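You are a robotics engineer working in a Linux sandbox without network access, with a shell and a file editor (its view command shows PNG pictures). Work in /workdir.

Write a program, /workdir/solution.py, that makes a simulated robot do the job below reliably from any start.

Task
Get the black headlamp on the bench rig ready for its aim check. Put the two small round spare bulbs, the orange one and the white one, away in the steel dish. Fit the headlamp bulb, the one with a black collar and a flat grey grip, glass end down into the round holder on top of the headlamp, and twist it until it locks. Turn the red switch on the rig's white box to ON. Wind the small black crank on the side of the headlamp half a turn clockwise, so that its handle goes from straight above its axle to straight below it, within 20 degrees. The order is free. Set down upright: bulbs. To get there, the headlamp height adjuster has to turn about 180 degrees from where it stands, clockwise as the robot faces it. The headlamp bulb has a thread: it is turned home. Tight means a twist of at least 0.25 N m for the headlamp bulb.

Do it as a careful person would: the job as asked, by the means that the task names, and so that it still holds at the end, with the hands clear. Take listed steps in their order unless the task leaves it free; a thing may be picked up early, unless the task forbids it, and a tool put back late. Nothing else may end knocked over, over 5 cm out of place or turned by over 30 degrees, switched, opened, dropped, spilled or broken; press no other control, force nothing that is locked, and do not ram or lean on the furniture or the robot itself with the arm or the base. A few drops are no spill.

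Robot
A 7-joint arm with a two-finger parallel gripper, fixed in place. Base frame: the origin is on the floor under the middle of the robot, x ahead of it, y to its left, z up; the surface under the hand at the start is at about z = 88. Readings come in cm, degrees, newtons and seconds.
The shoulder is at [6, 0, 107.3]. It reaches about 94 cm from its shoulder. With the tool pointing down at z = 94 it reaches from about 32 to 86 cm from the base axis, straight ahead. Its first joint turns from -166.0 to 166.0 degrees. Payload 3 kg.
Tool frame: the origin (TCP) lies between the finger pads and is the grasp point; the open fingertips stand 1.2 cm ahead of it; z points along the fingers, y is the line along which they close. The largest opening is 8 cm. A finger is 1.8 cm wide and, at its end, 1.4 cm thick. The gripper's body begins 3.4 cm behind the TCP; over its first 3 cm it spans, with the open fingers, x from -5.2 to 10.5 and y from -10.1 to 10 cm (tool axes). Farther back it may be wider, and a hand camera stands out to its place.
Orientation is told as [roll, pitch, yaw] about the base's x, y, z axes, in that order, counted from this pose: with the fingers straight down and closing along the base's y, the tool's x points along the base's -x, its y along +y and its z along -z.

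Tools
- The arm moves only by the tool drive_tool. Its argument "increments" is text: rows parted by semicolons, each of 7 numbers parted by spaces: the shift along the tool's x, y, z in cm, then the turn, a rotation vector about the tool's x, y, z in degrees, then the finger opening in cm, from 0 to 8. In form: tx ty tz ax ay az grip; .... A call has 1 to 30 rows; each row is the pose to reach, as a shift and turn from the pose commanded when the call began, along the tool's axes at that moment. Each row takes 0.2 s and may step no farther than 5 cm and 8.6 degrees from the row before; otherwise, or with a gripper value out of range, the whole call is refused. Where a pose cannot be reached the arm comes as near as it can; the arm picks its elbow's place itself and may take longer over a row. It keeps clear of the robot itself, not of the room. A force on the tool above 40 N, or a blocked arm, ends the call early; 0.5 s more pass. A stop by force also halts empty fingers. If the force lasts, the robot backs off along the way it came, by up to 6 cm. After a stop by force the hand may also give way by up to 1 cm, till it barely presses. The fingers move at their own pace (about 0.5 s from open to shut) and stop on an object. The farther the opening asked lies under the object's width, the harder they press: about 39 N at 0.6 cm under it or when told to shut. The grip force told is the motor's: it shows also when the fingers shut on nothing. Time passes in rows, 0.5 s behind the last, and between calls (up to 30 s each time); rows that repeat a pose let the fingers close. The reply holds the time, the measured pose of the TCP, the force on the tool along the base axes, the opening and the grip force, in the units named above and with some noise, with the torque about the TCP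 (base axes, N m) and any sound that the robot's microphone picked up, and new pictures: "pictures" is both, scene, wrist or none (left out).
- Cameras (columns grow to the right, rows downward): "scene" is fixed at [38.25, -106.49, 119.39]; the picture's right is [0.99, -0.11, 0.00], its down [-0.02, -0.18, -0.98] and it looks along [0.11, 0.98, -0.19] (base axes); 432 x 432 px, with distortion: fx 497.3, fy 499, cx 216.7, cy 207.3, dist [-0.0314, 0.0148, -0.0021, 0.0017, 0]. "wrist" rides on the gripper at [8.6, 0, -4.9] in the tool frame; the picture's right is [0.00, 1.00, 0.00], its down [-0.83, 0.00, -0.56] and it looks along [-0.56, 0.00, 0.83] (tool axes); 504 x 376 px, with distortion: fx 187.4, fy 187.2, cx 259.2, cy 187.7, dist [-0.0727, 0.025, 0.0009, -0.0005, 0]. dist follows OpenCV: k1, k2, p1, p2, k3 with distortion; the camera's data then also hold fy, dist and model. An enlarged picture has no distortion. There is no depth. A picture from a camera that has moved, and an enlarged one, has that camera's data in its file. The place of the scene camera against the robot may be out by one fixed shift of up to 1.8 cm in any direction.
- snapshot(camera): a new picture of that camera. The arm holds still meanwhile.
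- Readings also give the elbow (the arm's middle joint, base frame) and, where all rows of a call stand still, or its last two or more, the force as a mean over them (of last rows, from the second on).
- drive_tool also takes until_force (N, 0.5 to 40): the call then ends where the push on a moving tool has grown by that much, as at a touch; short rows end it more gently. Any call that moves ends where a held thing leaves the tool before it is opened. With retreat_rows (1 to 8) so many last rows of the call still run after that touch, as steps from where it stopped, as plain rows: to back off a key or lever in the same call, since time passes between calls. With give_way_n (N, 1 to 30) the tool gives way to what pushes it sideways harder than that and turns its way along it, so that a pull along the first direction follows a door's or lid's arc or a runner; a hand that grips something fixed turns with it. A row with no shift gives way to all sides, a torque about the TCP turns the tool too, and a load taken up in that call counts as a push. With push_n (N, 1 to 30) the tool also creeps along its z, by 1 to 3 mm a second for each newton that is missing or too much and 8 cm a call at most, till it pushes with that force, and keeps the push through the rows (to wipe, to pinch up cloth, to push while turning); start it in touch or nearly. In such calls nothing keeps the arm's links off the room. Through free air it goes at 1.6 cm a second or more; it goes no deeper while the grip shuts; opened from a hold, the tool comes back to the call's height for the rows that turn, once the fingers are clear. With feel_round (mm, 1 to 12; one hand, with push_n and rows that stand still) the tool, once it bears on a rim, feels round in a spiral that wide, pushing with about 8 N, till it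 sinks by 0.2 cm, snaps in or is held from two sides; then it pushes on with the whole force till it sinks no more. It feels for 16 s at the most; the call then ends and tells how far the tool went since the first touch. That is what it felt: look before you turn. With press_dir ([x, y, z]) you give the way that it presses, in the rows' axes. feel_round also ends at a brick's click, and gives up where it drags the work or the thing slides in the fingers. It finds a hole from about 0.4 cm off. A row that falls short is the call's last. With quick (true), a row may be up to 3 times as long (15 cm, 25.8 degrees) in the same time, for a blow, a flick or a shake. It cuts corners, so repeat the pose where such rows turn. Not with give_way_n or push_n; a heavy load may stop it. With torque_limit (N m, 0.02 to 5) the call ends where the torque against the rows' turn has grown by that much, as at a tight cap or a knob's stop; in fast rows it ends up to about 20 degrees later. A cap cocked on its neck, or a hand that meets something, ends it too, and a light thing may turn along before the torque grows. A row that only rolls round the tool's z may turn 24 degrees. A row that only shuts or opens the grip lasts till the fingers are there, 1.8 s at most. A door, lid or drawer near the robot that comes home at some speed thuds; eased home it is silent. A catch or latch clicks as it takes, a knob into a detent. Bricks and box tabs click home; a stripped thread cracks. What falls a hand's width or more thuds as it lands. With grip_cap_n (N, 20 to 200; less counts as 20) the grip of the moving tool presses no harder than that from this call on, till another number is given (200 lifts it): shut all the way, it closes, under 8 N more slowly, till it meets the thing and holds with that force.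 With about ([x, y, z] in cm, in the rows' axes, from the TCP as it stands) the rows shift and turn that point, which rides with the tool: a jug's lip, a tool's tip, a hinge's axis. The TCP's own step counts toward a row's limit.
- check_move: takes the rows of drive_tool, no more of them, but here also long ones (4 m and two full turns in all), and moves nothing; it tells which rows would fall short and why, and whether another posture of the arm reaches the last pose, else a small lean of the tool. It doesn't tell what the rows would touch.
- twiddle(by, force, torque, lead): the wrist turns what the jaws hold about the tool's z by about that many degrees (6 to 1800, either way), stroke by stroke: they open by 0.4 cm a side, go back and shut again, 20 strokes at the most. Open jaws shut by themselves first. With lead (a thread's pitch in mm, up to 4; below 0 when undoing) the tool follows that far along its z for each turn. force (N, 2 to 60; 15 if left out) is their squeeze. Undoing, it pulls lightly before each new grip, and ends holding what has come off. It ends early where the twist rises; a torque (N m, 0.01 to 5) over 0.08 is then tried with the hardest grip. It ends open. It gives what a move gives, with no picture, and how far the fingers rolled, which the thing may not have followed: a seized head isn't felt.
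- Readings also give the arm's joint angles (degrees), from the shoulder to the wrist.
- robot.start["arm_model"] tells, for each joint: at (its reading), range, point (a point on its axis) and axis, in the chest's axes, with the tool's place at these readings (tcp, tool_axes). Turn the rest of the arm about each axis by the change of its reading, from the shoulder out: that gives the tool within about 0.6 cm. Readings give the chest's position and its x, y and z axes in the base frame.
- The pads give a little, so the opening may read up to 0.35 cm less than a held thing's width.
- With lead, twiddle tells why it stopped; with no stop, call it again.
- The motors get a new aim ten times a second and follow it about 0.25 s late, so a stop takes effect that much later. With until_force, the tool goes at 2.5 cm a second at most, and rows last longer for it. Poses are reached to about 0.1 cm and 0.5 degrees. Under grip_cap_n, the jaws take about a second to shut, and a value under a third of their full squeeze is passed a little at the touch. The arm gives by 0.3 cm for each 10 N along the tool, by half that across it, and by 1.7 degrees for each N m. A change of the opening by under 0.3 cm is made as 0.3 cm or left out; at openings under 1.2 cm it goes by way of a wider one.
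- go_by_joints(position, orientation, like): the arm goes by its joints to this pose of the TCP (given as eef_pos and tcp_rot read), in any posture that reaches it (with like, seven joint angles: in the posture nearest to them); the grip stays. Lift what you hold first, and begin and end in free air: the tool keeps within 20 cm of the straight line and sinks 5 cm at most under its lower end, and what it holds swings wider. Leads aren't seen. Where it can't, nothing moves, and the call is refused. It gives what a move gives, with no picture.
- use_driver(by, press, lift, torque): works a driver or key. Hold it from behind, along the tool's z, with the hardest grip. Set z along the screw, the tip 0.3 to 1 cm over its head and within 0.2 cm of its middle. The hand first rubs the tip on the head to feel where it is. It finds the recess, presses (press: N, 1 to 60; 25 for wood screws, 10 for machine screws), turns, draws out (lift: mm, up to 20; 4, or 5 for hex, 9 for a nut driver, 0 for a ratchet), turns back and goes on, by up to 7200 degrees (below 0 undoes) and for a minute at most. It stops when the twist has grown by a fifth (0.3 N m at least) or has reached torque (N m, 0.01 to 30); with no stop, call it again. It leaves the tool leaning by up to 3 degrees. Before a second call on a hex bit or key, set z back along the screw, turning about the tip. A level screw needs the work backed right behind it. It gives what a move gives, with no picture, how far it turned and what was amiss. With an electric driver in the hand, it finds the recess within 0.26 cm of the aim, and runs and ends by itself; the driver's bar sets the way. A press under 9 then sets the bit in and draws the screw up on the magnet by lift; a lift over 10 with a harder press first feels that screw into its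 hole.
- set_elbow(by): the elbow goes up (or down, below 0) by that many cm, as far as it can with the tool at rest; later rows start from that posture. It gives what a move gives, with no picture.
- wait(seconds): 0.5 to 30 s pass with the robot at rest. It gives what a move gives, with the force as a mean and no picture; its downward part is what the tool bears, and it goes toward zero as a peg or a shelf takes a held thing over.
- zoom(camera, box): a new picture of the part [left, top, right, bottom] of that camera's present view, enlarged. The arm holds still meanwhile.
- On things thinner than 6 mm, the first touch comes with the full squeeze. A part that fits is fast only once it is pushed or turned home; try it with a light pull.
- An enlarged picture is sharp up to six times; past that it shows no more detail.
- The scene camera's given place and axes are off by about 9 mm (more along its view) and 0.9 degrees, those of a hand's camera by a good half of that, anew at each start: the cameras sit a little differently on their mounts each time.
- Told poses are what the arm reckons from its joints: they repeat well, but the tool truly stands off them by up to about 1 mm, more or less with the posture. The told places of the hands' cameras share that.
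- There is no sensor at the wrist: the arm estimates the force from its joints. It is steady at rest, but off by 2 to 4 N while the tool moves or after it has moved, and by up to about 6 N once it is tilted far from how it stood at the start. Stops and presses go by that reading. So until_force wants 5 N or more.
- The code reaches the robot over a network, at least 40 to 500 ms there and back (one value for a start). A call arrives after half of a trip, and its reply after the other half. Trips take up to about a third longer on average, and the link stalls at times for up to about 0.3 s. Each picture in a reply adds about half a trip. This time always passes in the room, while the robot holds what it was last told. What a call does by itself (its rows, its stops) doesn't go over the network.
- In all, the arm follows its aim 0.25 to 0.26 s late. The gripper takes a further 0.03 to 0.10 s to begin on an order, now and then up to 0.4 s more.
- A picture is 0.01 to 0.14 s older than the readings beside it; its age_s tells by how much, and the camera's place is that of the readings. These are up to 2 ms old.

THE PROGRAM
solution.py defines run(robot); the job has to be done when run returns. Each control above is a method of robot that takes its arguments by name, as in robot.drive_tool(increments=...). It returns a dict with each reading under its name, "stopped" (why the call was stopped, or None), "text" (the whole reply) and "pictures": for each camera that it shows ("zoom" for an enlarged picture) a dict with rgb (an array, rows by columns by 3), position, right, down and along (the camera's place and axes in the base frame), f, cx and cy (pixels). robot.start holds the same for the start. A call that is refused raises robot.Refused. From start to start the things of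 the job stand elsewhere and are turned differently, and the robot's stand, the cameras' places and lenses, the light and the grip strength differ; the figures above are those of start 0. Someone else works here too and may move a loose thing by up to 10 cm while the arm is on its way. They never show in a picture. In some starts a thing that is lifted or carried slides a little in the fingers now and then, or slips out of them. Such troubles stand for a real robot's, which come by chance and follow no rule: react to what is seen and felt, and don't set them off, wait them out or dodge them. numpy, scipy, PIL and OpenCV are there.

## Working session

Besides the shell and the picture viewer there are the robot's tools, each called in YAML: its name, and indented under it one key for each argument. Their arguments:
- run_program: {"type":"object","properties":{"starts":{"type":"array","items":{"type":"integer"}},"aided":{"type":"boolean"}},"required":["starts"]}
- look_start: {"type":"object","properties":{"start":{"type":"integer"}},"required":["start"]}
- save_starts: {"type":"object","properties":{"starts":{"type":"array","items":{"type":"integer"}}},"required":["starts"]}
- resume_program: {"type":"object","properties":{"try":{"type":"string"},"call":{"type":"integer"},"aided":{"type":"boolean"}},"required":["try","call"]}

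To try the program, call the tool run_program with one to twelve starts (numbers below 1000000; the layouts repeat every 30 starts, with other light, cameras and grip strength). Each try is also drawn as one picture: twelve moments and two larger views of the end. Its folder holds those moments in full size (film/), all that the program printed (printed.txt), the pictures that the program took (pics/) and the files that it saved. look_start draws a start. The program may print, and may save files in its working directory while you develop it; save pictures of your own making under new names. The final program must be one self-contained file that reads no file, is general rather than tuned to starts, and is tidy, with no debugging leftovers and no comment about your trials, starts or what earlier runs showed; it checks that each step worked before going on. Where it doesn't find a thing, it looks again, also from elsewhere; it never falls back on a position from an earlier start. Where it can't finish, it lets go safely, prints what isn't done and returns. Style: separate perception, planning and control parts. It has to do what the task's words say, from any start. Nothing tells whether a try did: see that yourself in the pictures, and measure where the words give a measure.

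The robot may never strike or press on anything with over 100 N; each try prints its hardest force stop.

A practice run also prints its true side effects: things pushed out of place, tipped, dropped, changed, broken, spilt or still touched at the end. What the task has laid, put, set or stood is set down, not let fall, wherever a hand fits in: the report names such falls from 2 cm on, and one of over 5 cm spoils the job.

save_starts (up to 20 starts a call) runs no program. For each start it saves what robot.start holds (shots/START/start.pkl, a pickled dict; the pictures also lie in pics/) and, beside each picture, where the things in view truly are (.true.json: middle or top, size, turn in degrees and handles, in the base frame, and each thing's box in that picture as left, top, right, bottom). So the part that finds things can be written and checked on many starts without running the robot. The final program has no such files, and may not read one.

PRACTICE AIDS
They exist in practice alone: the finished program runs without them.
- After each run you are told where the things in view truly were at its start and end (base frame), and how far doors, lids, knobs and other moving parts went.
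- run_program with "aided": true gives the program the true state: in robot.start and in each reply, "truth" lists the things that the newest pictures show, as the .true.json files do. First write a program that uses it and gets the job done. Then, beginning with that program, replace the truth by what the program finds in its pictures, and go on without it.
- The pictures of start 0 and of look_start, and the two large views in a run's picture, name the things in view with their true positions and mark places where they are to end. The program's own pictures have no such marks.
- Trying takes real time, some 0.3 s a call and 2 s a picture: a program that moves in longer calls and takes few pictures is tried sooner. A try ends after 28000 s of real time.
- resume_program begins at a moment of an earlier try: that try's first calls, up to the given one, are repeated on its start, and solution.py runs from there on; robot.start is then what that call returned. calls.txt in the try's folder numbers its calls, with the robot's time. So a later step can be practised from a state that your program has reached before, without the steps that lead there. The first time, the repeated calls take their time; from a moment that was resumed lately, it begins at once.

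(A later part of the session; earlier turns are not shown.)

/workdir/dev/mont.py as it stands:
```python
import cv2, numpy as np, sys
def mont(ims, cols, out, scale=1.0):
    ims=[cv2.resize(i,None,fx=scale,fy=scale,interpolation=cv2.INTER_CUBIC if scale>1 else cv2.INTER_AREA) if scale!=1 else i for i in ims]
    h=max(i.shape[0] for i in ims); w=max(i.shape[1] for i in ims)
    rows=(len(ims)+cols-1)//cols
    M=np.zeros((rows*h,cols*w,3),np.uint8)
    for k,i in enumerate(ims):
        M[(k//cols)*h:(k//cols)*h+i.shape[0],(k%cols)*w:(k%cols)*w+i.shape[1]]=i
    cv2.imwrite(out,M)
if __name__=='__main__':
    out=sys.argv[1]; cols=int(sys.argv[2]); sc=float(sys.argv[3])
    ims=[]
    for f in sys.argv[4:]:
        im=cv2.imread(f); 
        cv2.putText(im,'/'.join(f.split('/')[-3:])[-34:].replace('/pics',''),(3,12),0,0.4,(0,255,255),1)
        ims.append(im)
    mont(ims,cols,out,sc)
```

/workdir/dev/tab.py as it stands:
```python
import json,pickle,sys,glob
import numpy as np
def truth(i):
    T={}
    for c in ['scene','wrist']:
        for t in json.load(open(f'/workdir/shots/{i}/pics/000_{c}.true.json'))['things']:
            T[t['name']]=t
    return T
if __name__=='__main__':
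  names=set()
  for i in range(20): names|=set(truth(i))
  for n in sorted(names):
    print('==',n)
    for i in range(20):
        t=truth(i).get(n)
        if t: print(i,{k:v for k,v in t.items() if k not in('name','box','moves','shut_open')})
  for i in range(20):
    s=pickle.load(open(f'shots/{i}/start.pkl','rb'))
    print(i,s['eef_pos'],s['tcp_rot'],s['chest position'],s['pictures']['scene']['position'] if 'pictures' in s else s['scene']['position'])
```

View /workdir/dev/m1.png

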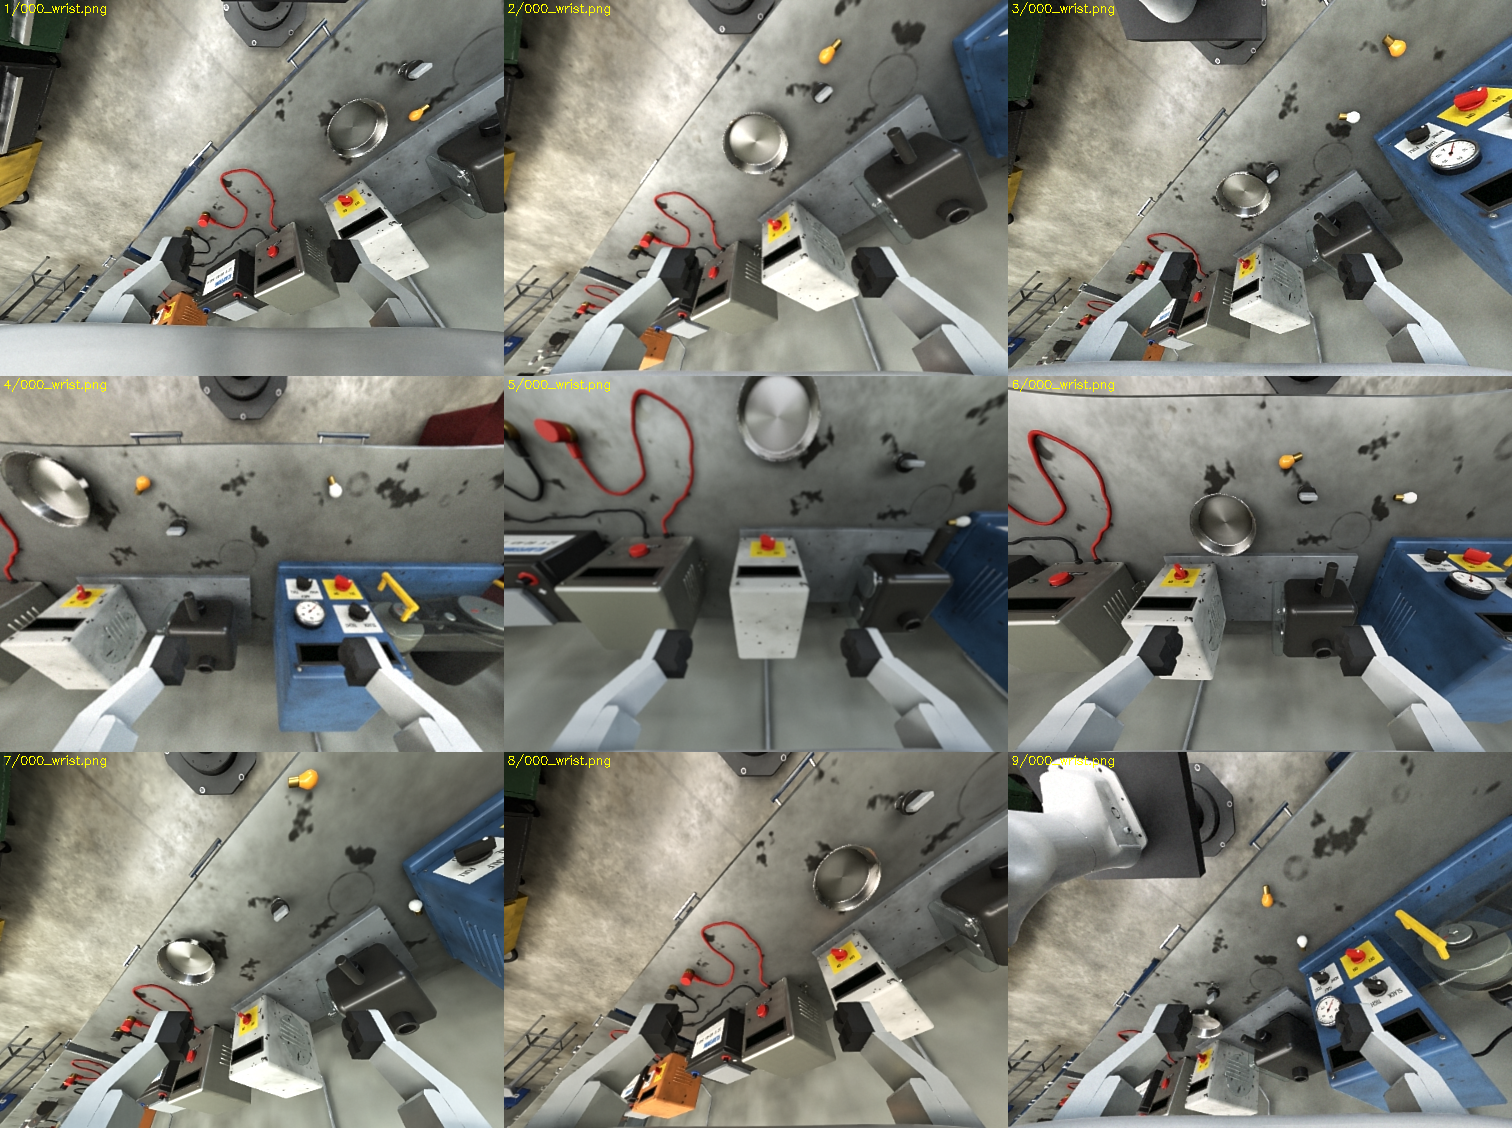

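View /workdir/dev/m2.png

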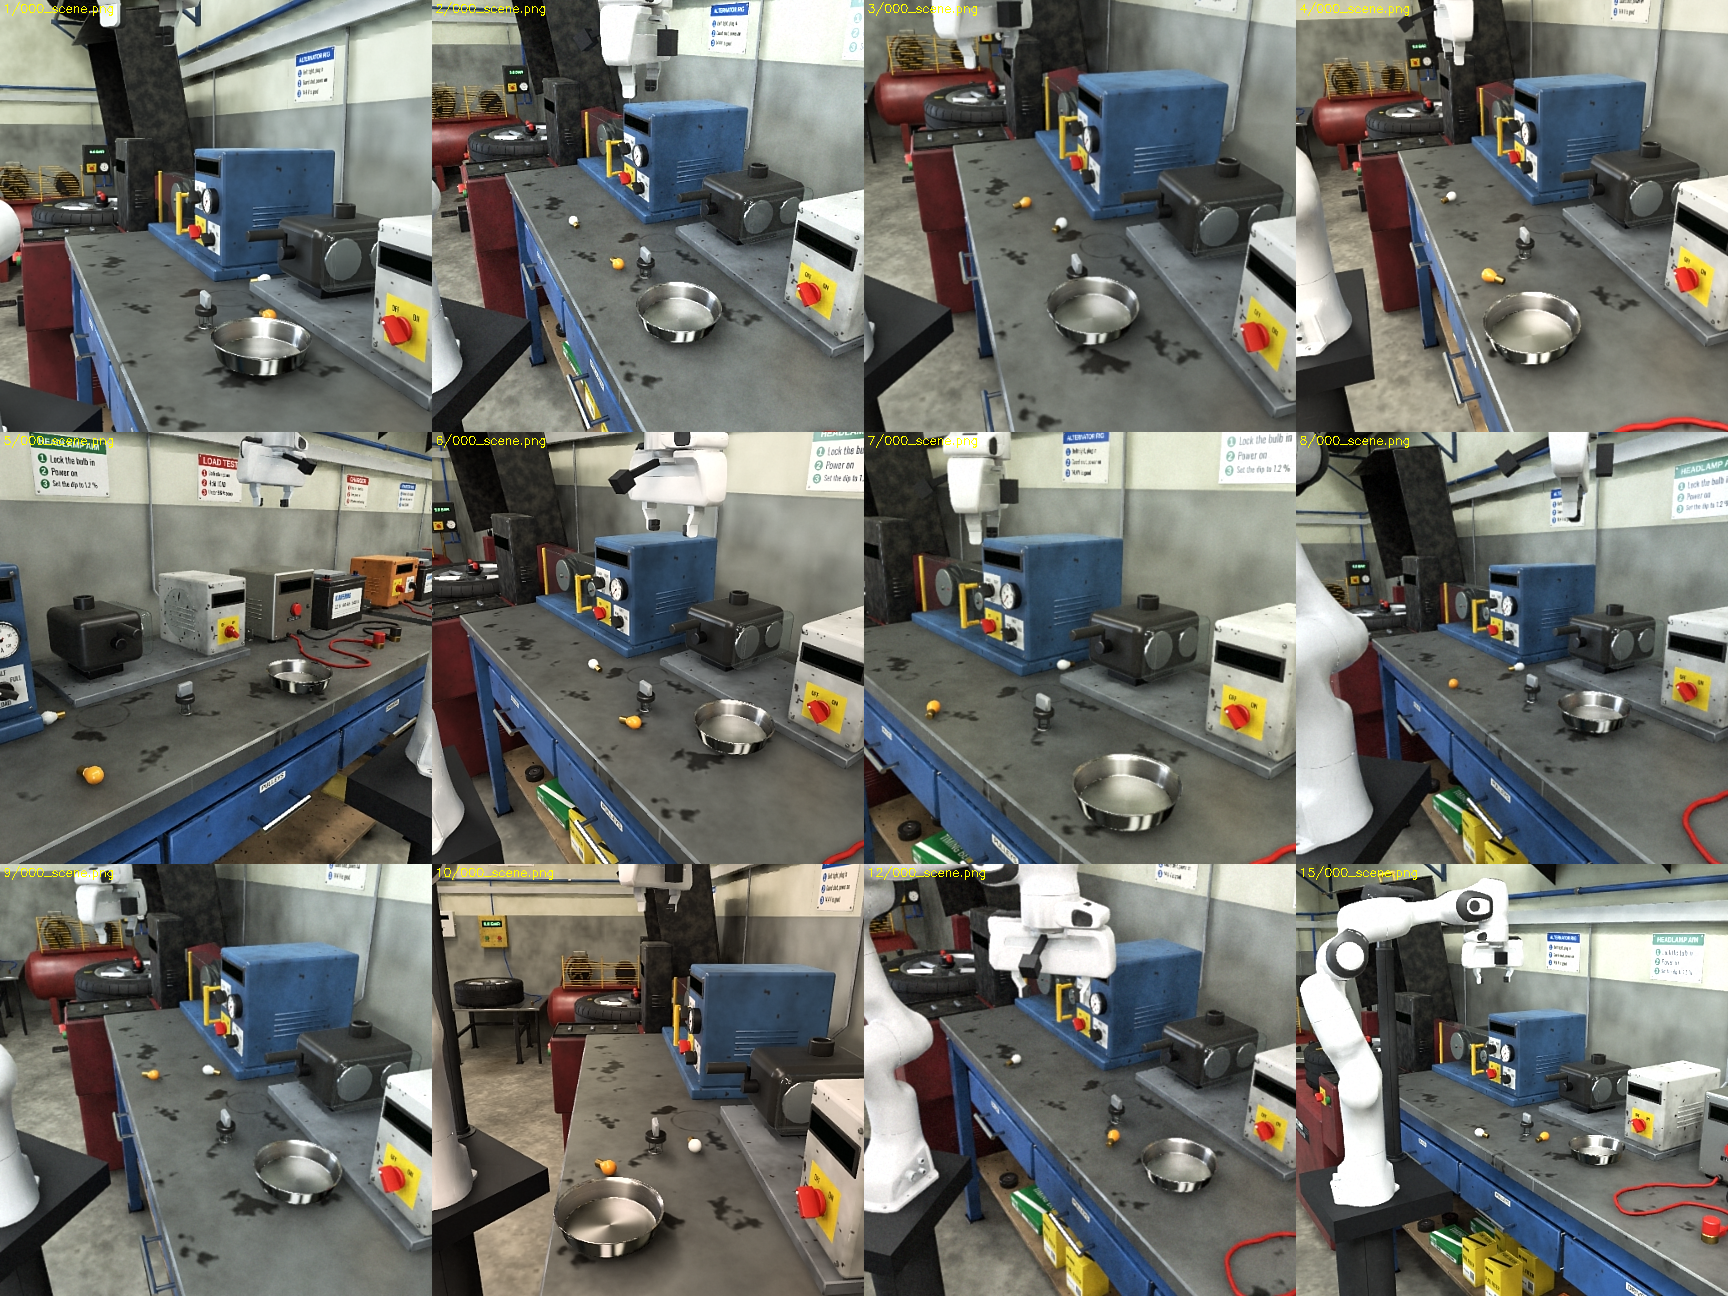

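```bash
cd /workdir; cat > dev/tab2.py <<'E'
import sys; sys.path.insert(0,'dev')
from tab import *
def rig(i):
    T=truth(i)
    h=T['headlamp bulb holder']; a=np.radians(h['yaw']-90)
    R=np.array([[np.cos(a),-np.sin(a)],[np.sin(a),np.cos(a)]])
    return np.array(h['centre'][:2]),a,R,T
if __name__=='__main__':
  for i in range(30):
    o,a,R,T=rig(i)
    f=lambda p:np.round((np.array(p[:2])-o)@R,1).tolist()
    s=pickle.load(open(f'shots/{i}/start.pkl','rb'))
    g=lambda n:(f(T[n]['centre']),int((T[n]['yaw']-np.degrees(a)+180)%360-180)) if n in T else None
    sc=(s['pictures'] if 'pictures' in s else s)['scene']
    print(i,int(np.degrees(a)),'base',f([0,0]),'d %.0f'%np.hypot(*o),'sw %.0f'%np.hypot(*T['headlamp rig switch']['pivot'][:2]),'hb',g('headlamp bulb'),'or',g('indicator bulb'),'wh',g('brake light bulb'),'dish',g('steel parts dish')[0],'tcp',f(s['eef_pos']),'cam',f(sc['position']), round(sc['f']))
E
python3 dev/tab2.py
python3 -c "
import pickle,numpy as np
for i in range(30):
    s=pickle.load(open(f'/workdir/shots/{i}/start.pkl','rb'))
    P=s['pictures'] if 'pictures' in s else s
    w=P['wrist']
    print(i,'pictures' in s, w['rgb'].shape,w['f'],w['cx'],w['cy'],np.round(w['position']-np.array(s['eef_pos']),2),w['along'],w['dist'][:2],s['joint angles'])
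"
```

```text
0 0 base [-82.0, 15.0] d 83 sw 84 hb ([-32.0, -5.0], -90) or ([-46.8, 17.7], 111) wh ([-17.7, 13.1], 85) dish [-33.1, -19.2] tcp [-33.2, -6.1] cam [-43.8, -91.5] 497
1 45 base [-77.0, -5.0] d 77 sw 69 hb None or ([-20.5, -6.4], -95) wh ([-11.8, 13.8], -25) dish [-29.2, -21.0] tcp [-49.6, -34.7] cam [-59.8, -83.4] 496
2 45 base [-82.0, 5.0] d 82 sw 78 hb ([-32.0, -4.9], -90) or ([-36.3, 1.1], -90) wh ([-38.6, 26.3], 90) dish [-33.9, -22.7] tcp [-37.8, -15.0] cam [-67.5, -76.6] 422
3 45 base [-82.0, 10.0] d 83 sw 81 hb ([-32.0, -5.0], -90) or ([-35.4, 30.9], 15) wh ([-29.6, 17.2], 45) dish [-32.5, -15.7] tcp [-43.6, 4.8] cam [-54.2, -76.8] 485
4 0 base [-82.0, 5.0] d 82 sw 78 hb ([-32.0, -5.0], -90) or ([-41.1, -12.1], 132) wh ([-41.0, 29.9], 30) dish [-40.4, -30.3] tcp [-40.6, 14.2] cam [-61.0, -82.9] 453
5 0 base [-72.0, -50.0] d 88 sw 60 hb None or ([-40.2, 19.3], -168) wh ([-18.4, 16.5], 101) dish [-39.3, -32.3] tcp [-27.0, -35.1] cam [-90.9, 40.8] 406
6 0 base [-82.0, 5.0] d 82 sw 78 hb ([-32.0, -5.0], -90) or ([-38.3, -8.5], -70) wh ([-31.2, 18.0], 90) dish [-25.0, -23.2] tcp [-33.8, -13.7] cam [-75.8, -66.4] 415
7 45 base [-87.0, 10.0] d 88 sw 85 hb ([-32.0, -4.9], -90) or ([-45.7, 12.6], 50) wh ([-9.0, 17.5], -180) dish [-37.8, -32.1] tcp [-40.7, -1.7] cam [-82.9, -75.4] 512
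8 45 base [-82.0, -0.0] d 82 sw 76 hb None or ([-44.0, 14.3], -104) wh ([-22.8, 16.2], -20) dish [-28.4, -22.1] tcp [-44.9, -32.8] cam [-81.7, -76.1] 388
9 45 base [-82.0, 10.0] d 83 sw 81 hb None or ([-41.6, 27.4], -40) wh ([-26.0, 24.8], 146) dish [-24.8, -21.8] tcp [-46.4, 31.6] cam [-57.2, -79.1] 453
10 45 base [-82.0, 10.0] d 83 sw 81 hb None or ([-41.3, -11.5], -54) wh ([-24.7, -4.5], -88) dish [-40.6, -27.4] tcp [-29.6, 21.0] cam [-39.1, -82.4] 454
11 45 base [-77.0, 10.0] d 78 sw 77 hb ([-32.0, -5.0], -90) or ([-31.9, -14.4], 153) wh ([-21.2, 16.5], -91) dish [-24.6, -34.8] tcp [-36.1, -16.8] cam [-67.8, -112.3] 573
12 -45 base [-82.0, 15.0] d 83 sw 84 hb None or ([-37.8, -12.5], 39) wh ([-40.9, 35.9], 15) dish [-32.7, -29.2] tcp [-55.6, -21.2] cam [-94.2, -100.6] 548
13 45 base [-77.0, 15.1] d 78 sw 80 hb ([-32.0, -4.9], -90) or ([-27.4, -10.5], -141) wh ([-39.2, 7.6], -131) dish [-29.1, -24.3] tcp [-44.5, -4.9] cam [-70.4, -78.0] 430
14 45 base [-82.0, 20.0] d 84 sw 87 hb None or ([-39.2, 25.2], -83) wh ([-45.5, 34.7], 160) dish [-33.4, -32.5] tcp [-27.4, 14.3] cam [-54.2, -87.5] 491
15 -270 base [-77.0, 15.0] d 78 sw 80 hb ([-32.0, -5.0], -90) or ([-31.8, -12.4], 11) wh ([-44.7, -0.2], 108) dish [-27.9, -31.3] tcp [-33.7, 10.9] cam [-125.5, -137.7] 573
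16 45 base [-87.0, 5.0] d 87 sw 83 hb None or ([-41.1, 6.4], -119) wh ([-27.6, 22.3], -65) dish [-39.6, -32.1] tcp [-49.1, -30.1] cam [-59.2, -80.0] 440
17 0 base [-87.0, -5.0] d 87 sw 79 hb ([-32.0, -5.0], -90) or ([-37.9, 15.9], -66) wh ([-16.5, 13.9], -48) dish [-25.8, -26.3] tcp [-50.3, 5.9] cam [-83.7, 54.0] 480
18 45 base [-87.0, 15.0] d 88 sw 88 hb None or ([-39.2, -4.2], -100) wh ([-29.6, 12.9], 95) dish [-35.1, -38.2] tcp [-56.2, -6.4] cam [-34.5, -89.8] 471
19 45 base [-77.0, 10.0] d 78 sw 77 hb None or ([-42.6, 25.9], -104) wh ([-30.9, 38.1], 41) dish [-32.9, -28.5] tcp [-55.3, -25.6] cam [-25.9, -79.6] 416
20 -45 base [-87.0, 5.0] d 87 sw 83 hb None or ([-25.9, -9.1], -102) wh ([-46.5, 21.1], 112) dish [-25.5, -23.4] tcp [-60.5, -28.6] cam [-45.1, -87.2] 466
21 45 base [-82.0, -0.0] d 82 sw 76 hb None or ([-18.8, 3.4], 143) wh ([-29.4, 13.4], -14) dish [-41.9, -20.4] tcp [-37.5, 19.9] cam [-38.9, -83.1] 488
22 0 base [-87.0, -5.0] d 87 sw 79 hb ([-32.0, -5.0], -90) or ([-21.2, -6.6], -124) wh ([-32.0, 7.6], -48) dish [-35.7, -39.2] tcp [-36.5, -19.8] cam [-72.6, 50.5] 458
23 45 base [-82.0, 5.0] d 82 sw 78 hb None or ([-44.8, 28.8], -22) wh ([-37.7, 9.4], -96) dish [-39.7, -35.9] tcp [-49.1, 23.4] cam [-40.8, -97.4] 550
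24 45 base [-82.0, 20.0] d 84 sw 87 hb ([-32.0, -4.9], -90) or ([-31.0, 20.6], -48) wh ([-42.1, 6.2], -141) dish [-27.7, -25.2] tcp [-42.6, -13.0] cam [-80.4, -67.1] 376
25 45 base [-82.0, 10.0] d 83 sw 81 hb None or ([-42.9, 18.6], 94) wh ([-7.8, 13.5], -81) dish [-33.9, -37.3] tcp [-33.7, 25.8] cam [-110.6, -89.0] 573
26 45 base [-77.0, 15.1] d 78 sw 80 hb ([-32.0, -4.9], -90) or ([-30.9, 21.8], -57) wh ([-33.4, 12.6], 130) dish [-23.6, -27.7] tcp [-35.9, 2.7] cam [-38.3, -81.2] 517
27 45 base [-87.0, -5.0] d 87 sw 79 hb ([-32.0, -5.0], -90) or ([-38.2, 22.1], -158) wh ([-40.2, 35.1], 151) dish [-36.3, -23.7] tcp [-37.0, -18.4] cam [-19.7, -85.4] 417
28 45 base [-82.0, -20.0] d 84 sw 69 hb None or ([-22.4, -3.2], -40) wh ([-45.5, -0.6], -21) dish [-25.0, -34.5] tcp [-45.5, -36.5] cam [-13.4, -131.8] 573
29 45 base [-77.0, 10.0] d 78 sw 77 hb ([-32.0, -5.0], -90) or ([-42.9, 9.5], 41) wh ([-26.0, 4.5], 168) dish [-39.1, -26.4] tcp [-44.7, -15.2] cam [-44.0, -90.6] 520
0 True (376, 504, 3) 187.4 259.2 187.7 [-8.55  0.01  4.87] [ 5.626e-01  6.000e-04 -8.267e-01] [-0.0727  0.025 ] [-19.2, -15.0, -6.1, 110.4, -1.6, 84.4, -24.9]
1 True (376, 504, 3) 187.4 259.2 187.7 [-8.52  0.04  4.88] [ 0.5607  0.0011 -0.8281] [-0.0727  0.025 ] [-1.2, -33.7, -1.0, 113.6, -0.5, 100.2, -2.0]
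2 True (376, 504, 3) 187.4 259.2 187.7 [-8.6  -0.03  4.86] [ 0.562  -0.0013 -0.8272] [-0.0727  0.025 ] [21.7, -21.6, 1.3, 109.7, 0.5, 91.9, 23.0]
3 True (376, 504, 3) 187.4 259.2 187.7 [-8.59 -0.05  4.86] [ 5.621e-01 -6.000e-04 -8.271e-01] [-0.0727  0.025 ] [36.0, -36.8, 4.8, 121.9, 2.9, 94.8, 40.0]
4 True (376, 504, 3) 187.4 259.2 187.7 [-8.59  0.08  4.88] [ 5.627e-01  3.000e-04 -8.266e-01] [-0.0727  0.025 ] [8.8, -33.3, 4.1, 121.5, 2.2, 91.7, 12.2]
5 True (376, 504, 3) 187.4 259.2 187.7 [-8.56  0.    4.88] [ 0.5628  0.001  -0.8265] [-0.0727  0.025 ] [15.0, -23.4, 4.5, 110.3, 1.7, 93.0, 19.2]
6 True (376, 504, 3) 187.4 259.2 187.7 [-8.5  -0.06  4.87] [ 0.5587  0.0026 -0.8293] [-0.0727  0.025 ] [-20.8, -16.6, -2.5, 107.7, -0.7, 89.1, -23.4]
7 True (376, 504, 3) 187.4 259.2 187.7 [-8.57  0.06  4.88] [ 5.608e-01 -7.000e-04 -8.279e-01] [-0.0727  0.025 ] [30.1, -23.8, 3.7, 119.5, 1.5, 84.2, 33.4]
8 True (376, 504, 3) 187.4 259.2 187.7 [-8.56  0.04  4.85] [ 0.5628  0.     -0.8266] [-0.0727  0.025 ] [1.7, -20.6, 1.9, 108.6, 0.7, 91.9, 3.6]
9 True (376, 504, 3) 187.4 259.2 187.7 [-8.59 -0.06  4.86] [ 0.5637  0.0016 -0.826 ] [-0.0727  0.025 ] [74.4, -27.5, 7.6, 121.6, 3.5, 85.7, 80.9]
10 True (376, 504, 3) 187.4 259.2 187.7 [-8.54  0.01  4.88] [ 0.5636  0.0017 -0.826 ] [-0.0727  0.025 ] [61.7, -6.5, 0.7, 89.7, 0.1, 96.8, 62.4]
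11 True (376, 504, 3) 187.4 259.2 187.7 [-8.57  0.    4.87] [ 0.562   0.0012 -0.8272] [-0.0727  0.025 ] [-6.1, -23.3, 15.2, 114.1, 6.1, 88.6, 7.8]
12 True (376, 504, 3) 187.4 259.2 187.7 [-8.66 -0.06  4.85] [ 5.612e-01 -3.000e-04 -8.276e-01] [-0.0727  0.025 ] [-103.8, -16.5, -2.1, 106.7, -0.6, 89.9, -105.8]
13 True (376, 504, 3) 187.4 259.2 187.7 [-8.53 -0.03  4.85] [ 5.620e-01  1.000e-04 -8.271e-01] [-0.0727  0.025 ] [8.0, -40.1, 5.0, 124.7, 3.2, 95.2, 12.1]
14 True (376, 504, 3) 187.4 259.2 187.7 [-8.69  0.04  4.85] [ 0.5644  0.0014 -0.8255] [-0.0727  0.025 ] [42.1, -6.3, 1.1, 88.3, 0.1, 98.0, 43.2]
15 True (376, 504, 3) 187.4 259.2 187.7 [-8.7  -0.01  4.86] [ 0.5637  0.0027 -0.826 ] [-0.0727  0.025 ] [68.4, -20.0, 18.4, 100.3, 6.3, 98.6, 86.6]
16 True (376, 504, 3) 187.4 259.2 187.7 [-8.61  0.05  4.9 ] [ 5.640e-01 -6.000e-04 -8.258e-01] [-0.0727  0.025 ] [0.3, -17.2, 1.8, 106.3, 0.5, 90.8, 2.0]
17 True (376, 504, 3) 187.4 259.2 187.7 [-8.55 -0.06  4.89] [ 0.5623 -0.0018 -0.8269] [-0.0727  0.025 ] [11.0, -39.1, 5.2, 122.4, 3.3, 96.7, 15.5]
18 True (376, 504, 3) 187.4 259.2 187.7 [-8.64 -0.05  4.87] [ 5.609e-01  3.000e-04 -8.278e-01] [-0.0727  0.025 ] [1.0, -40.8, 6.7, 122.7, 4.4, 97.8, 6.6]
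19 True (376, 504, 3) 187.4 259.2 187.7 [-8.52 -0.01  4.85] [ 0.5626 -0.0015 -0.8267] [-0.0727  0.025 ] [-6.7, -30.8, -6.0, 109.1, -3.1, 101.5, -12.3]
20 True (376, 504, 3) 187.4 259.2 187.7 [-8.56  0.05  4.87] [ 0.5609 -0.0009 -0.8279] [-0.0727  0.025 ] [-101.4, -21.5, -2.6, 116.9, -1.0, 84.5, -103.7]
21 True (376, 504, 3) 187.4 259.2 187.7 [-8.68  0.06  4.89] [ 5.625e-01 -2.000e-04 -8.268e-01] [-0.0727  0.025 ] [73.3, -12.7, 2.2, 95.7, 0.5, 97.1, 75.4]
22 True (376, 504, 3) 187.4 259.2 187.7 [-8.52  0.03  4.89] [ 5.618e-01  2.000e-04 -8.273e-01] [-0.0727  0.025 ] [-16.2, -15.9, -1.8, 109.8, -0.5, 86.2, -18.0]
23 True (376, 504, 3) 187.4 259.2 187.7 [-8.56  0.06  4.84] [ 5.635e-01 -1.000e-04 -8.261e-01] [-0.0727  0.025 ] [75.1, -32.9, 5.6, 118.8, 3.0, 94.0, 80.0]
24 True (376, 504, 3) 187.4 259.2 187.7 [-8.64  0.09  4.89] [ 0.5634 -0.001  -0.8262] [-0.0727  0.025 ] [0.8, -14.3, 4.0, 94.4, 1.0, 99.9, 4.9]
25 True (376, 504, 3) 187.4 259.2 187.7 [-8.6  -0.07  4.87] [ 5.627e-01 -4.000e-04 -8.267e-01] [-0.0727  0.025 ] [67.5, -13.4, 1.7, 107.4, 0.4, 86.0, 69.1]
26 True (376, 504, 3) 187.4 259.2 187.7 [-8.65 -0.05  4.87] [ 0.562  -0.001  -0.8272] [-0.0727  0.025 ] [24.6, -30.9, 5.6, 117.9, 2.9, 92.9, 29.5]
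27 True (376, 504, 3) 187.4 259.2 187.7 [-8.64  0.07  4.85] [ 5.631e-01  2.000e-04 -8.264e-01] [-0.0727  0.025 ] [31.0, -12.4, 2.3, 93.4, 0.5, 98.9, 33.3]
28 True (376, 504, 3) 187.4 259.2 187.7 [-8.56  0.09  4.88] [ 5.636e-01  7.000e-04 -8.260e-01] [-0.0727  0.025 ] [17.3, -37.6, 4.7, 127.2, 2.9, 90.4, 21.0]
29 True (376, 504, 3) 187.4 259.2 187.7 [-8.65  0.    4.89] [ 5.611e-01  5.000e-04 -8.278e-01] [-0.0727  0.025 ] [0.3, -33.1, 5.0, 113.2, 2.8, 99.8, 4.9]
```

```bash
cd /workdir; python3 -c "
import pickle,numpy as np
for i in [0,5,12,15,18]:
    s=pickle.load(open(f'/workdir/shots/{i}/start.pkl','rb'))
    print(i,s.keys(),s['arm_model'],s['chest axes'])
" | cut -c1-1100 | tail -3
cat > dev/base0.py <<'E'
import numpy as np, cv2, pickle, time
from scipy.spatial.transform import Rotation as Rot
R0=np.diag([-1.,1.,-1.])
def rpy2R(r): return Rot.from_euler('xyz',r,degrees=True).as_matrix()@R0
def R2rpy(R): return Rot.from_matrix(R@R0).as_euler('xyz',degrees=True)
def rot(ax,deg): return Rot.from_rotvec(np.radians(deg)*np.asarray(ax,float)/np.linalg.norm(ax)).as_matrix()
def tool(az,lean,roll=0):
    "fingers lean by `lean` from down towards azimuth az; camera on the near/under side for roll 0"
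    return rot([0,0,1],az)@rot([0,1,0],-lean)@R0@rot([0,0,1],roll)
class Arm:
    def __init__(s,robot):
        s.r=robot; s.take(robot.start); s.grip=min(8,s.last['finger_gap']+0.01); s.log=[]
    def take(s,rep):
        s.last=rep; s.p=np.array(rep['eef_pos']); s.R=rpy2R(rep['tcp_rot']); return rep
    def show(s,tag=''):
        l=s.last; print(tag,l['time_s'],l['eef_pos'],l['tcp_rot'],'F',l['ft_force'],'T',l['ft_torque'],'gap',l['finger_gap'],l['finger_force'],'q',l['joint angles'],l['stopped'])
    def path(s,poses,grip=None,**kw):
        if grip is not None: s.grip=grip
        for k in range(0,len(poses),30):
            rows=[]
            for p,R in poses[k:k+30]:
                t=s.R.T@(p-s.p); a=np.degrees(Rot.from_matrix(s.R.T@R).as_rotvec())
                rows.append(' '.join('%.3f'%x for x in [*t,*a,s.grip]))
            s.take(s.r.drive_tool(increments=';'.join(rows),**kw))
            if s.last['stopped']: print('STOP',s.last['stopped']); break
        return s.last
    def move(s,p,R=None,grip=None,step=4,turn=7,hold=0,**kw):
        p=np.asarray(p,float); R=s.R if R is None else R
        rv=Rot.from_matrix(s.R.T@R).as_rotvec()
        n=int(max(1,np.ceil(np.linalg.norm(p-s.p)/step),np.ceil(np.degrees(np.linalg.norm(rv))/turn)))
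        P=[(s.p+(p-s.p)*k/n,s.R@Rot.from_rotvec(rv*k/n).as_matrix()) for k in range(1,n+1)]
        return s.path(P+[P[-1]]*hold,grip,**kw)
    def snap(s,cam='wrist',tag=''):
        rep=s.r.snapshot(camera=cam); s.log.append((tag,rep)); return rep['pictures'][cam]
    def zoomat(s,pic,cam,X,half,tag=''):
        d=np.asarray(X)-pic['position']; z=d@pic['along']
        u=pic['cx']+pic['f']*(d@pic['right'])/z; v=pic['cy']+pic['f']*(d@pic['down'])/z
        H,W=pic['rgb'].shape[:2]
        u=np.clip(u,half,W-half); v=np.clip(v,half,H-half)
        rep=s.r.zoom(camera=cam,box=[int(u-half),int(v-half),int(u+half),int(v+half)]); s.log.append((tag,rep)); return rep['pictures']['zoom']
    def dump(s): pickle.dump(s.log,open('log.pkl','wb'))
def truth(rep): 
    t=rep['truth']
    return {x['name']:x for x in (t['things'] if isinstance(t,dict) and 'things' in t else t)}
E
cat > dev/e1.py <<'E'
def run(robot):
    a=Arm(robot)
    print(str(robot.start['truth'])[:300])
    sc=robot.start['pictures']['scene']
    a.zoomat(sc,'scene',[50,-20,91],25)
    a.zoomat(sc,'scene',[67,-16,100],45)
    a.zoomat(sc,'scene',[82,-15,107],30)
    a.zoomat(sc,'scene',[67,-49,96],36)
    print(a.log[-1][1]['text'], {k:v for k,v in a.log[-1][1]['pictures']['zoom'].items() if k!='rgb'})
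    a.move([48,-20,108],tool(0,0)); a.show()
    a.zoomat(sc,'scene',[46,-20,116],90)
    a.move([48,-20,108],tool(0,0,-90)); a.show()
    a.zoomat(sc,'scene',[46,-20,116],90)
    a.move([44,-20,104],tool(0,20)); a.show()
    w=a.snap(); a.zoomat(w,'wrist',[50,-20,91],50);a.zoomat(w,'wrist',[67,-16,100],50)
    a.move([58,-49,104],tool(0,40)); a.show()
    w=a.snap(); a.zoomat(w,'wrist',[67,-49,96],60)
    a.move([60,-30,118],tool(0,30)); a.show()
    a.move([80,-15,118],tool(-10,30)); a.show()
    w=a.snap(); a.zoomat(w,'wrist',[82,-15,107],50)
    for z in [116,112,110,109]:
      for lean in [0,5,10]:
        R=tool(-10,lean); p=np.array([82,-15,z])
        t=a.R.T@(p-a.p); r=np.degrees(Rot.from_matrix(a.R.T@R).as_rotvec())
        print(z,lean,robot.check_move(increments=' '.join('%.3f'%x for x in [*t,*r,8]))['text'])
    a.dump()
E
cat dev/base0.py dev/e1.py > solution.py
```

```text
12 dict_keys(['stopped', 'text', 'time_s', 'eef_pos', 'tcp_rot', 'ft_force', 'ft_torque', 'finger_gap', 'finger_force', 'joint angles', 'elbow', 'chest position', 'chest axes', 'pictures', 'arm_model']) {'at': [-103.8, -16.54, -2.08, 106.65, -0.58, 89.86, -105.83], 'range': [[-164.0, 164.0], [-99.0, 99.0], [-164.0, 164.0], [6.0, 174.0], [-164.0, 164.0], [-33.0, 179.0], [-209.0, 119.0]], 'point': [[6.0, 0.0, 0.0], [6.0, 0.0, 0.0], [8.15, 8.74, 30.29], [5.97, 1.13, 32.64], [-4.57, -35.81, 40.81], [-4.57, -35.81, 40.81], [-6.96, -44.28, 30.11]], 'axis': [[0.0, 0.0, 1.0], [0.9711, -0.2386, 0.0], [0.0679, 0.2765, 0.9586], [0.9622, -0.2722, 0.0103], [-0.2722, -0.9622, -0.0021], [0.9622, -0.2722, 0.0002], [0.0001, -0.0003, -1.0]], 'slides': [False, False, False, False, False, False, False], 'tcp': [-6.96, -44.28, 20.11], 'tool_axes': [[-1.0, -0.0006, -0.0001], [-0.0006, 1.0, -0.0003], [0.0001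, -0.0003, -1.0]]} [[1.0, 0.0, 0.0], [0.0, 1.0, 0.0], [0.0, 0.0, 1.0]]
15 dict_keys(['stopped', 'text', 'time_s', 'eef_pos', 'tcp_rot', 'ft_force', 'ft_torque', 'finger_gap', 'finger_force', 'joint angles', 'elbow', 'chest position', 'chest axes', 'pictures', 'arm_model']) {'at': [68.35, -20.0, 18.36, 100.34, 6.28, 98.61, 86.59], 'range': [[-164.0, 164.0], [-99.0, 99.0], [-164.0, 164.0], [6.0, 174.0], [-164.0, 164.0], [-33.0, 179.0], [-209.0, 119.0]], 'point': [[6.0, 0.0, 0.0], [6.0, 0.0, 0.0], [2.01, -10.05, 29.69], [2.31, -2.25, 32.37], [3.58, 34.47, 46.26], [3.58, 34.47, 46.26], [4.09, 43.26, 35.57]], 'axis': [[0.0, 0.0, 1.0], [-0.9295, 0.3689, 0.0], [-0.1262, -0.3179, 0.9397], [-0.9914, 0.075, -0.1077], [0.0583, 0.9869, 0.1507], [-0.9983, 0.0589, 0.0004], [-0.0003, 0.001, -1.0]], 'slides': [False, False, False, False, False, False, False], 'tcp': [4.09, 43.27, 25.57], 'tool_axes': [[-1.0, -0.0006, 0.0003], [-0.0006, 1.0, 0.001], [-0.0003, 0.001, -1.0]]} [[1.0, 0.0, 0.0], [0.0, 1.0, 0.0], [0.0, 0.0, 1.0]]
18 dict_keys(['stopped', 'text', 'time_s', 'eef_pos', 'tcp_rot', 'ft_force', 'ft_torque', 'finger_gap', 'finger_force', 'joint angles', 'elbow', 'chest position', 'chest axes', 'pictures', 'arm_model']) {'at': [0.97, -40.8, 6.69, 122.75, 4.41, 97.83, 6.64], 'range': [[-164.0, 164.0], [-99.0, 99.0], [-164.0, 164.0], [6.0, 174.0], [-164.0, 164.0], [-33.0, 179.0], [-209.0, 119.0]], 'point': [[6.0, 0.0, 0.0], [6.0, 0.0, 0.0], [-14.65, -0.35, 23.92], [-8.46, 0.72, 29.28], [28.14, 5.62, 42.66], [28.14, 5.62, 42.66], [36.88, 6.64, 31.96]], 'axis': [[0.0, 0.0, 1.0], [-0.017, 0.9999, 0.0], [-0.6533, -0.0111, 0.757], [-0.105, 0.9916, -0.0761], [0.984, 0.1146, 0.1363], [-0.1157, 0.9933, 0.0], [0.0001, 0.0, -1.0]], 'slides': [False, False, False, False, False, False, False], 'tcp':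 [36.88, 6.64, 21.96], 'tool_axes': [[-1.0, -0.0001, -0.0001], [-0.0001, 1.0, 0.0], [0.0001, 0.0, -1.0]]} [[1.0, 0.0, 0.0], [0.0, 1.0, 0.0], [0.0, 0.0, 1.0]]
```

run_program:
  starts: [0]
  aided: true

```text
start 0: the program ran to its end; ended at 19 s after 31 calls; force stops 0; side effects: none; picture: runs/003_start0/film.png
truly, at the start (base frame, cm): indicator bulb middle [35.2, 2.7, 89.2], turned 111.0 degrees; steel parts dish middle [48.9, -34.2, 90.1], turned -159.0 degrees; brake light bulb middle [64.3, -1.9, 89.2], turned 85.0 degrees; headlamp bulb holder middle [82.0, -15.0, 106.4], turned 90.0 degrees; headlamp rig switch middle [66.7, -49.0, 96.0], turned to 0.0 degrees (shut 0.0, open 90.0); headlamp height adjuster middle [65.6, -16.0, 101.3], turned to -0.0 degrees (shut 0.0, open 360.0); headlamp bulb middle [50.0, -20.0, 91.1], turned -90.0 degrees; headlamp reflector middle [79.3, -24.4, 99.0], turned to -0.0 degrees (shut 0.0, open 360.0); alternator load dial middle [61.7, 9.5, 97.0], turned to 0.0 degrees (shut 0.0, open 120.0)
truly, at the end (base frame, cm): indicator bulb middle [35.2, 2.7, 89.2], turned 111.0 degrees; steel parts dish middle [48.9, -34.2, 90.1], turned -159.0 degrees; brake light bulb middle [64.3, -1.9, 89.2], turned 85.0 degrees; headlamp bulb holder middle [82.0, -15.0, 106.4], turned 90.0 degrees; headlamp rig switch middle [66.7, -49.0, 96.0], turned to 0.0 degrees (shut 0.0, open 90.0); headlamp height adjuster middle [65.6, -16.0, 101.3], turned to -0.0 degrees (shut 0.0, open 360.0); headlamp reflector middle [79.3, -24.4, 99.0], turned to -0.0 degrees (shut 0.0, open 360.0); alternator load dial middle [61.7, 9.5, 97.0], turned to 0.0 degrees (shut 0.0, open 120.0); belt tension knob middle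 [61.7, 19.0, 106.0], turned to -0.0 degrees (shut 0.0, open 90.0); headlamp bulb middle [50.0, -20.0, 91.1], turned -90.0 degrees; alternator rig switch middle [61.7, 19.0, 97.0], turned to 0.0 degrees (shut 0.0, open 90.0)
truly, parts that move: headlamp rig switch turns from 0 (shut) to 90 (open) degrees: 0 at the start, 0 to 0 on the way, 0 at the end; headlamp height adjuster turns from 0 (shut) to 360 (open) degrees: -0 at the start, -0 to -0 on the way, -0 at the end; headlamp reflector turns from 0 (shut) to 360 (open) degrees: -0 at the start, -0 to -0 on the way, -0 at the end; alternator load dial turns from 0 (shut) to 120 (open) degrees: 0 at the start, 0 to 0 on the way, 0 at the end; belt tension knob turns from 0 (shut) to 90 (open) degrees: -0 at the start, -0 to -0 on the way, -0 at the end; alternator rig switch turns from 0 (shut) to 90 (open) degrees: 0 at the start, 0 to 0 on the way, 0 at the end; battery load tester load 10 s button slides from 0 (shut) to 6 (open) mm: -0 at the start, -0 to -0 on the way, -0 at the end
[{'name': 'indicator bulb', 'centre': [35.2, 2.7, 89.2], 'size': [4.8, 2.4, 2.5], 'yaw': 111.0, 'tilt': 0, 'foot_top_z': [88.0, 90.5]}, {'name': 'steel parts dish', 'centre': [48.9, -34.2, 90.1], 'size': [15.0, 14.6, 4.2], 'yaw': -159.0, 'tilt': 0, 'foot_top_z': [88.0, 92.2]}, {'name': 'brake light 
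5.92 times; it has an f, cx and cy of its own {'position': array([  38.25, -106.49,  119.39]), 'right': array([ 0.994 , -0.1097,  0.    ]), 'down': array([-0.0203, -0.1841, -0.9827]), 'along': array([ 0.1078,  0.9768, -0.1853]), 'f': 2944.9, 'cx': -814.6, 'cy': -329.1, 'age_s': 0.121}
 2.3 [48.0, -20.05, 108.03] [-0.1, -0.1, 0.0] F [0.4, 2.4, 0.5] T [-0.36, 0.03, -0.01] gap 7.99 0.1 q [-18.7, -14.6, -6.4, 133.2, -1.9, 61.2, -24.1] None
 5.8 [47.99, -19.96, 107.98] [0.0, 0.1, 90.2] F [0.2, 1.7, 1.8] T [-0.31, -0.01, -0.04] gap 7.99 0.1 q [-8.3, -15.1, -16.2, 133.3, -4.9, 61.3, -111.8] None
 9.4 [43.97, -19.97, 104.01] [0.3, -20.0, -0.5] F [2.0, 2.4, 1.0] T [-0.29, 0.03, -0.27] gap 7.99 0.0 q [-21.3, -26.2, -8.7, 155.6, 11.1, 33.4, -37.6] None
 12.5 [58.1, -49.04, 103.98] [-0.3, -39.7, 0.7] F [0.4, 3.0, 0.7] T [-0.34, 0.13, -0.34] gap 7.99 0.1 q [-24.6, 23.1, -25.7, 102.0, 60.8, 43.7, -87.9] None
 14.8 [60.06, -29.97, 118.08] [-0.1, -29.8, -0.5] F [0.8, 1.7, -1.2] T [-0.07, -0.16, -0.33] gap 7.99 0.0 q [-7.3, -3.9, -23.9, 115.3, 19.3, 43.8, -42.2] None
 17.0 [79.92, -14.85, 118.17] [0.4, -30.0, -9.9] F [1.2, 2.0, 0.7] T [-0.29, -0.01, -0.27] gap 7.99 0.3 q [2.6, 20.1, -16.9, 86.6, 10.1, 44.4, -7.3] None
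116 0 would fall short: row 1 (row 1: the arm is stretched; short by 0.7 cm and 6.0 degrees; no clear posture reaches the last pose from here; it does with the tool turned by [17.0, -25.0, 0.0] degrees about the base axes)
116 5 every row is in reach
116 10 every row is in reach
112 0 would fall short: row 1 (row 1: the arm is stretched; short by 0.7 cm and 3.0 degrees; no clear posture reaches the last pose from here; it does with the tool turned by [17.0, -25.0, 0.0] degrees about the base axes)
112 5 every row is in reach
112 10 every row is in reach
110 0 would fall short: row 1 (row 1: the arm is stretched; short by 0.4 cm and 1.0 degrees; no clear posture reaches the last pose from here; it does with the tool turned by [-3.0, -15.0, 0.0] degrees about the base axes)
110 5 every row is in reach
110 10 every row is in reach
109 0 every row is in reach
109 5 every row is in reach
109 10 every row is in reach
```

```bash
cd /workdir; ls runs/003_start0 runs/003_start0/pics | head -60; python3 dev/mont.py dev/m1.png 4 1 $(ls runs/003_start0/pics/*zoom*.png)
```

```text
runs/003_start0:
calls.txt
film
film.png
log.pkl
pics
printed.txt
solution.py

runs/003_start0/pics:
000_scene.json
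000_scene.png
000_wrist.json
000_wrist.png
001_zoom.json
001_zoom.png
002_zoom.json
002_zoom.png
003_zoom.json
003_zoom.png
004_zoom.json
004_zoom.png
006_zoom.json
006_zoom.png
009_zoom.json
009_zoom.png
011_wrist.json
011_wrist.png
012_zoom.json
012_zoom.png
013_zoom.json
013_zoom.png
016_wrist.json
016_wrist.png
017_zoom.json
017_zoom.png
020_wrist.json
020_wrist.png
021_zoom.json
021_zoom.png
```

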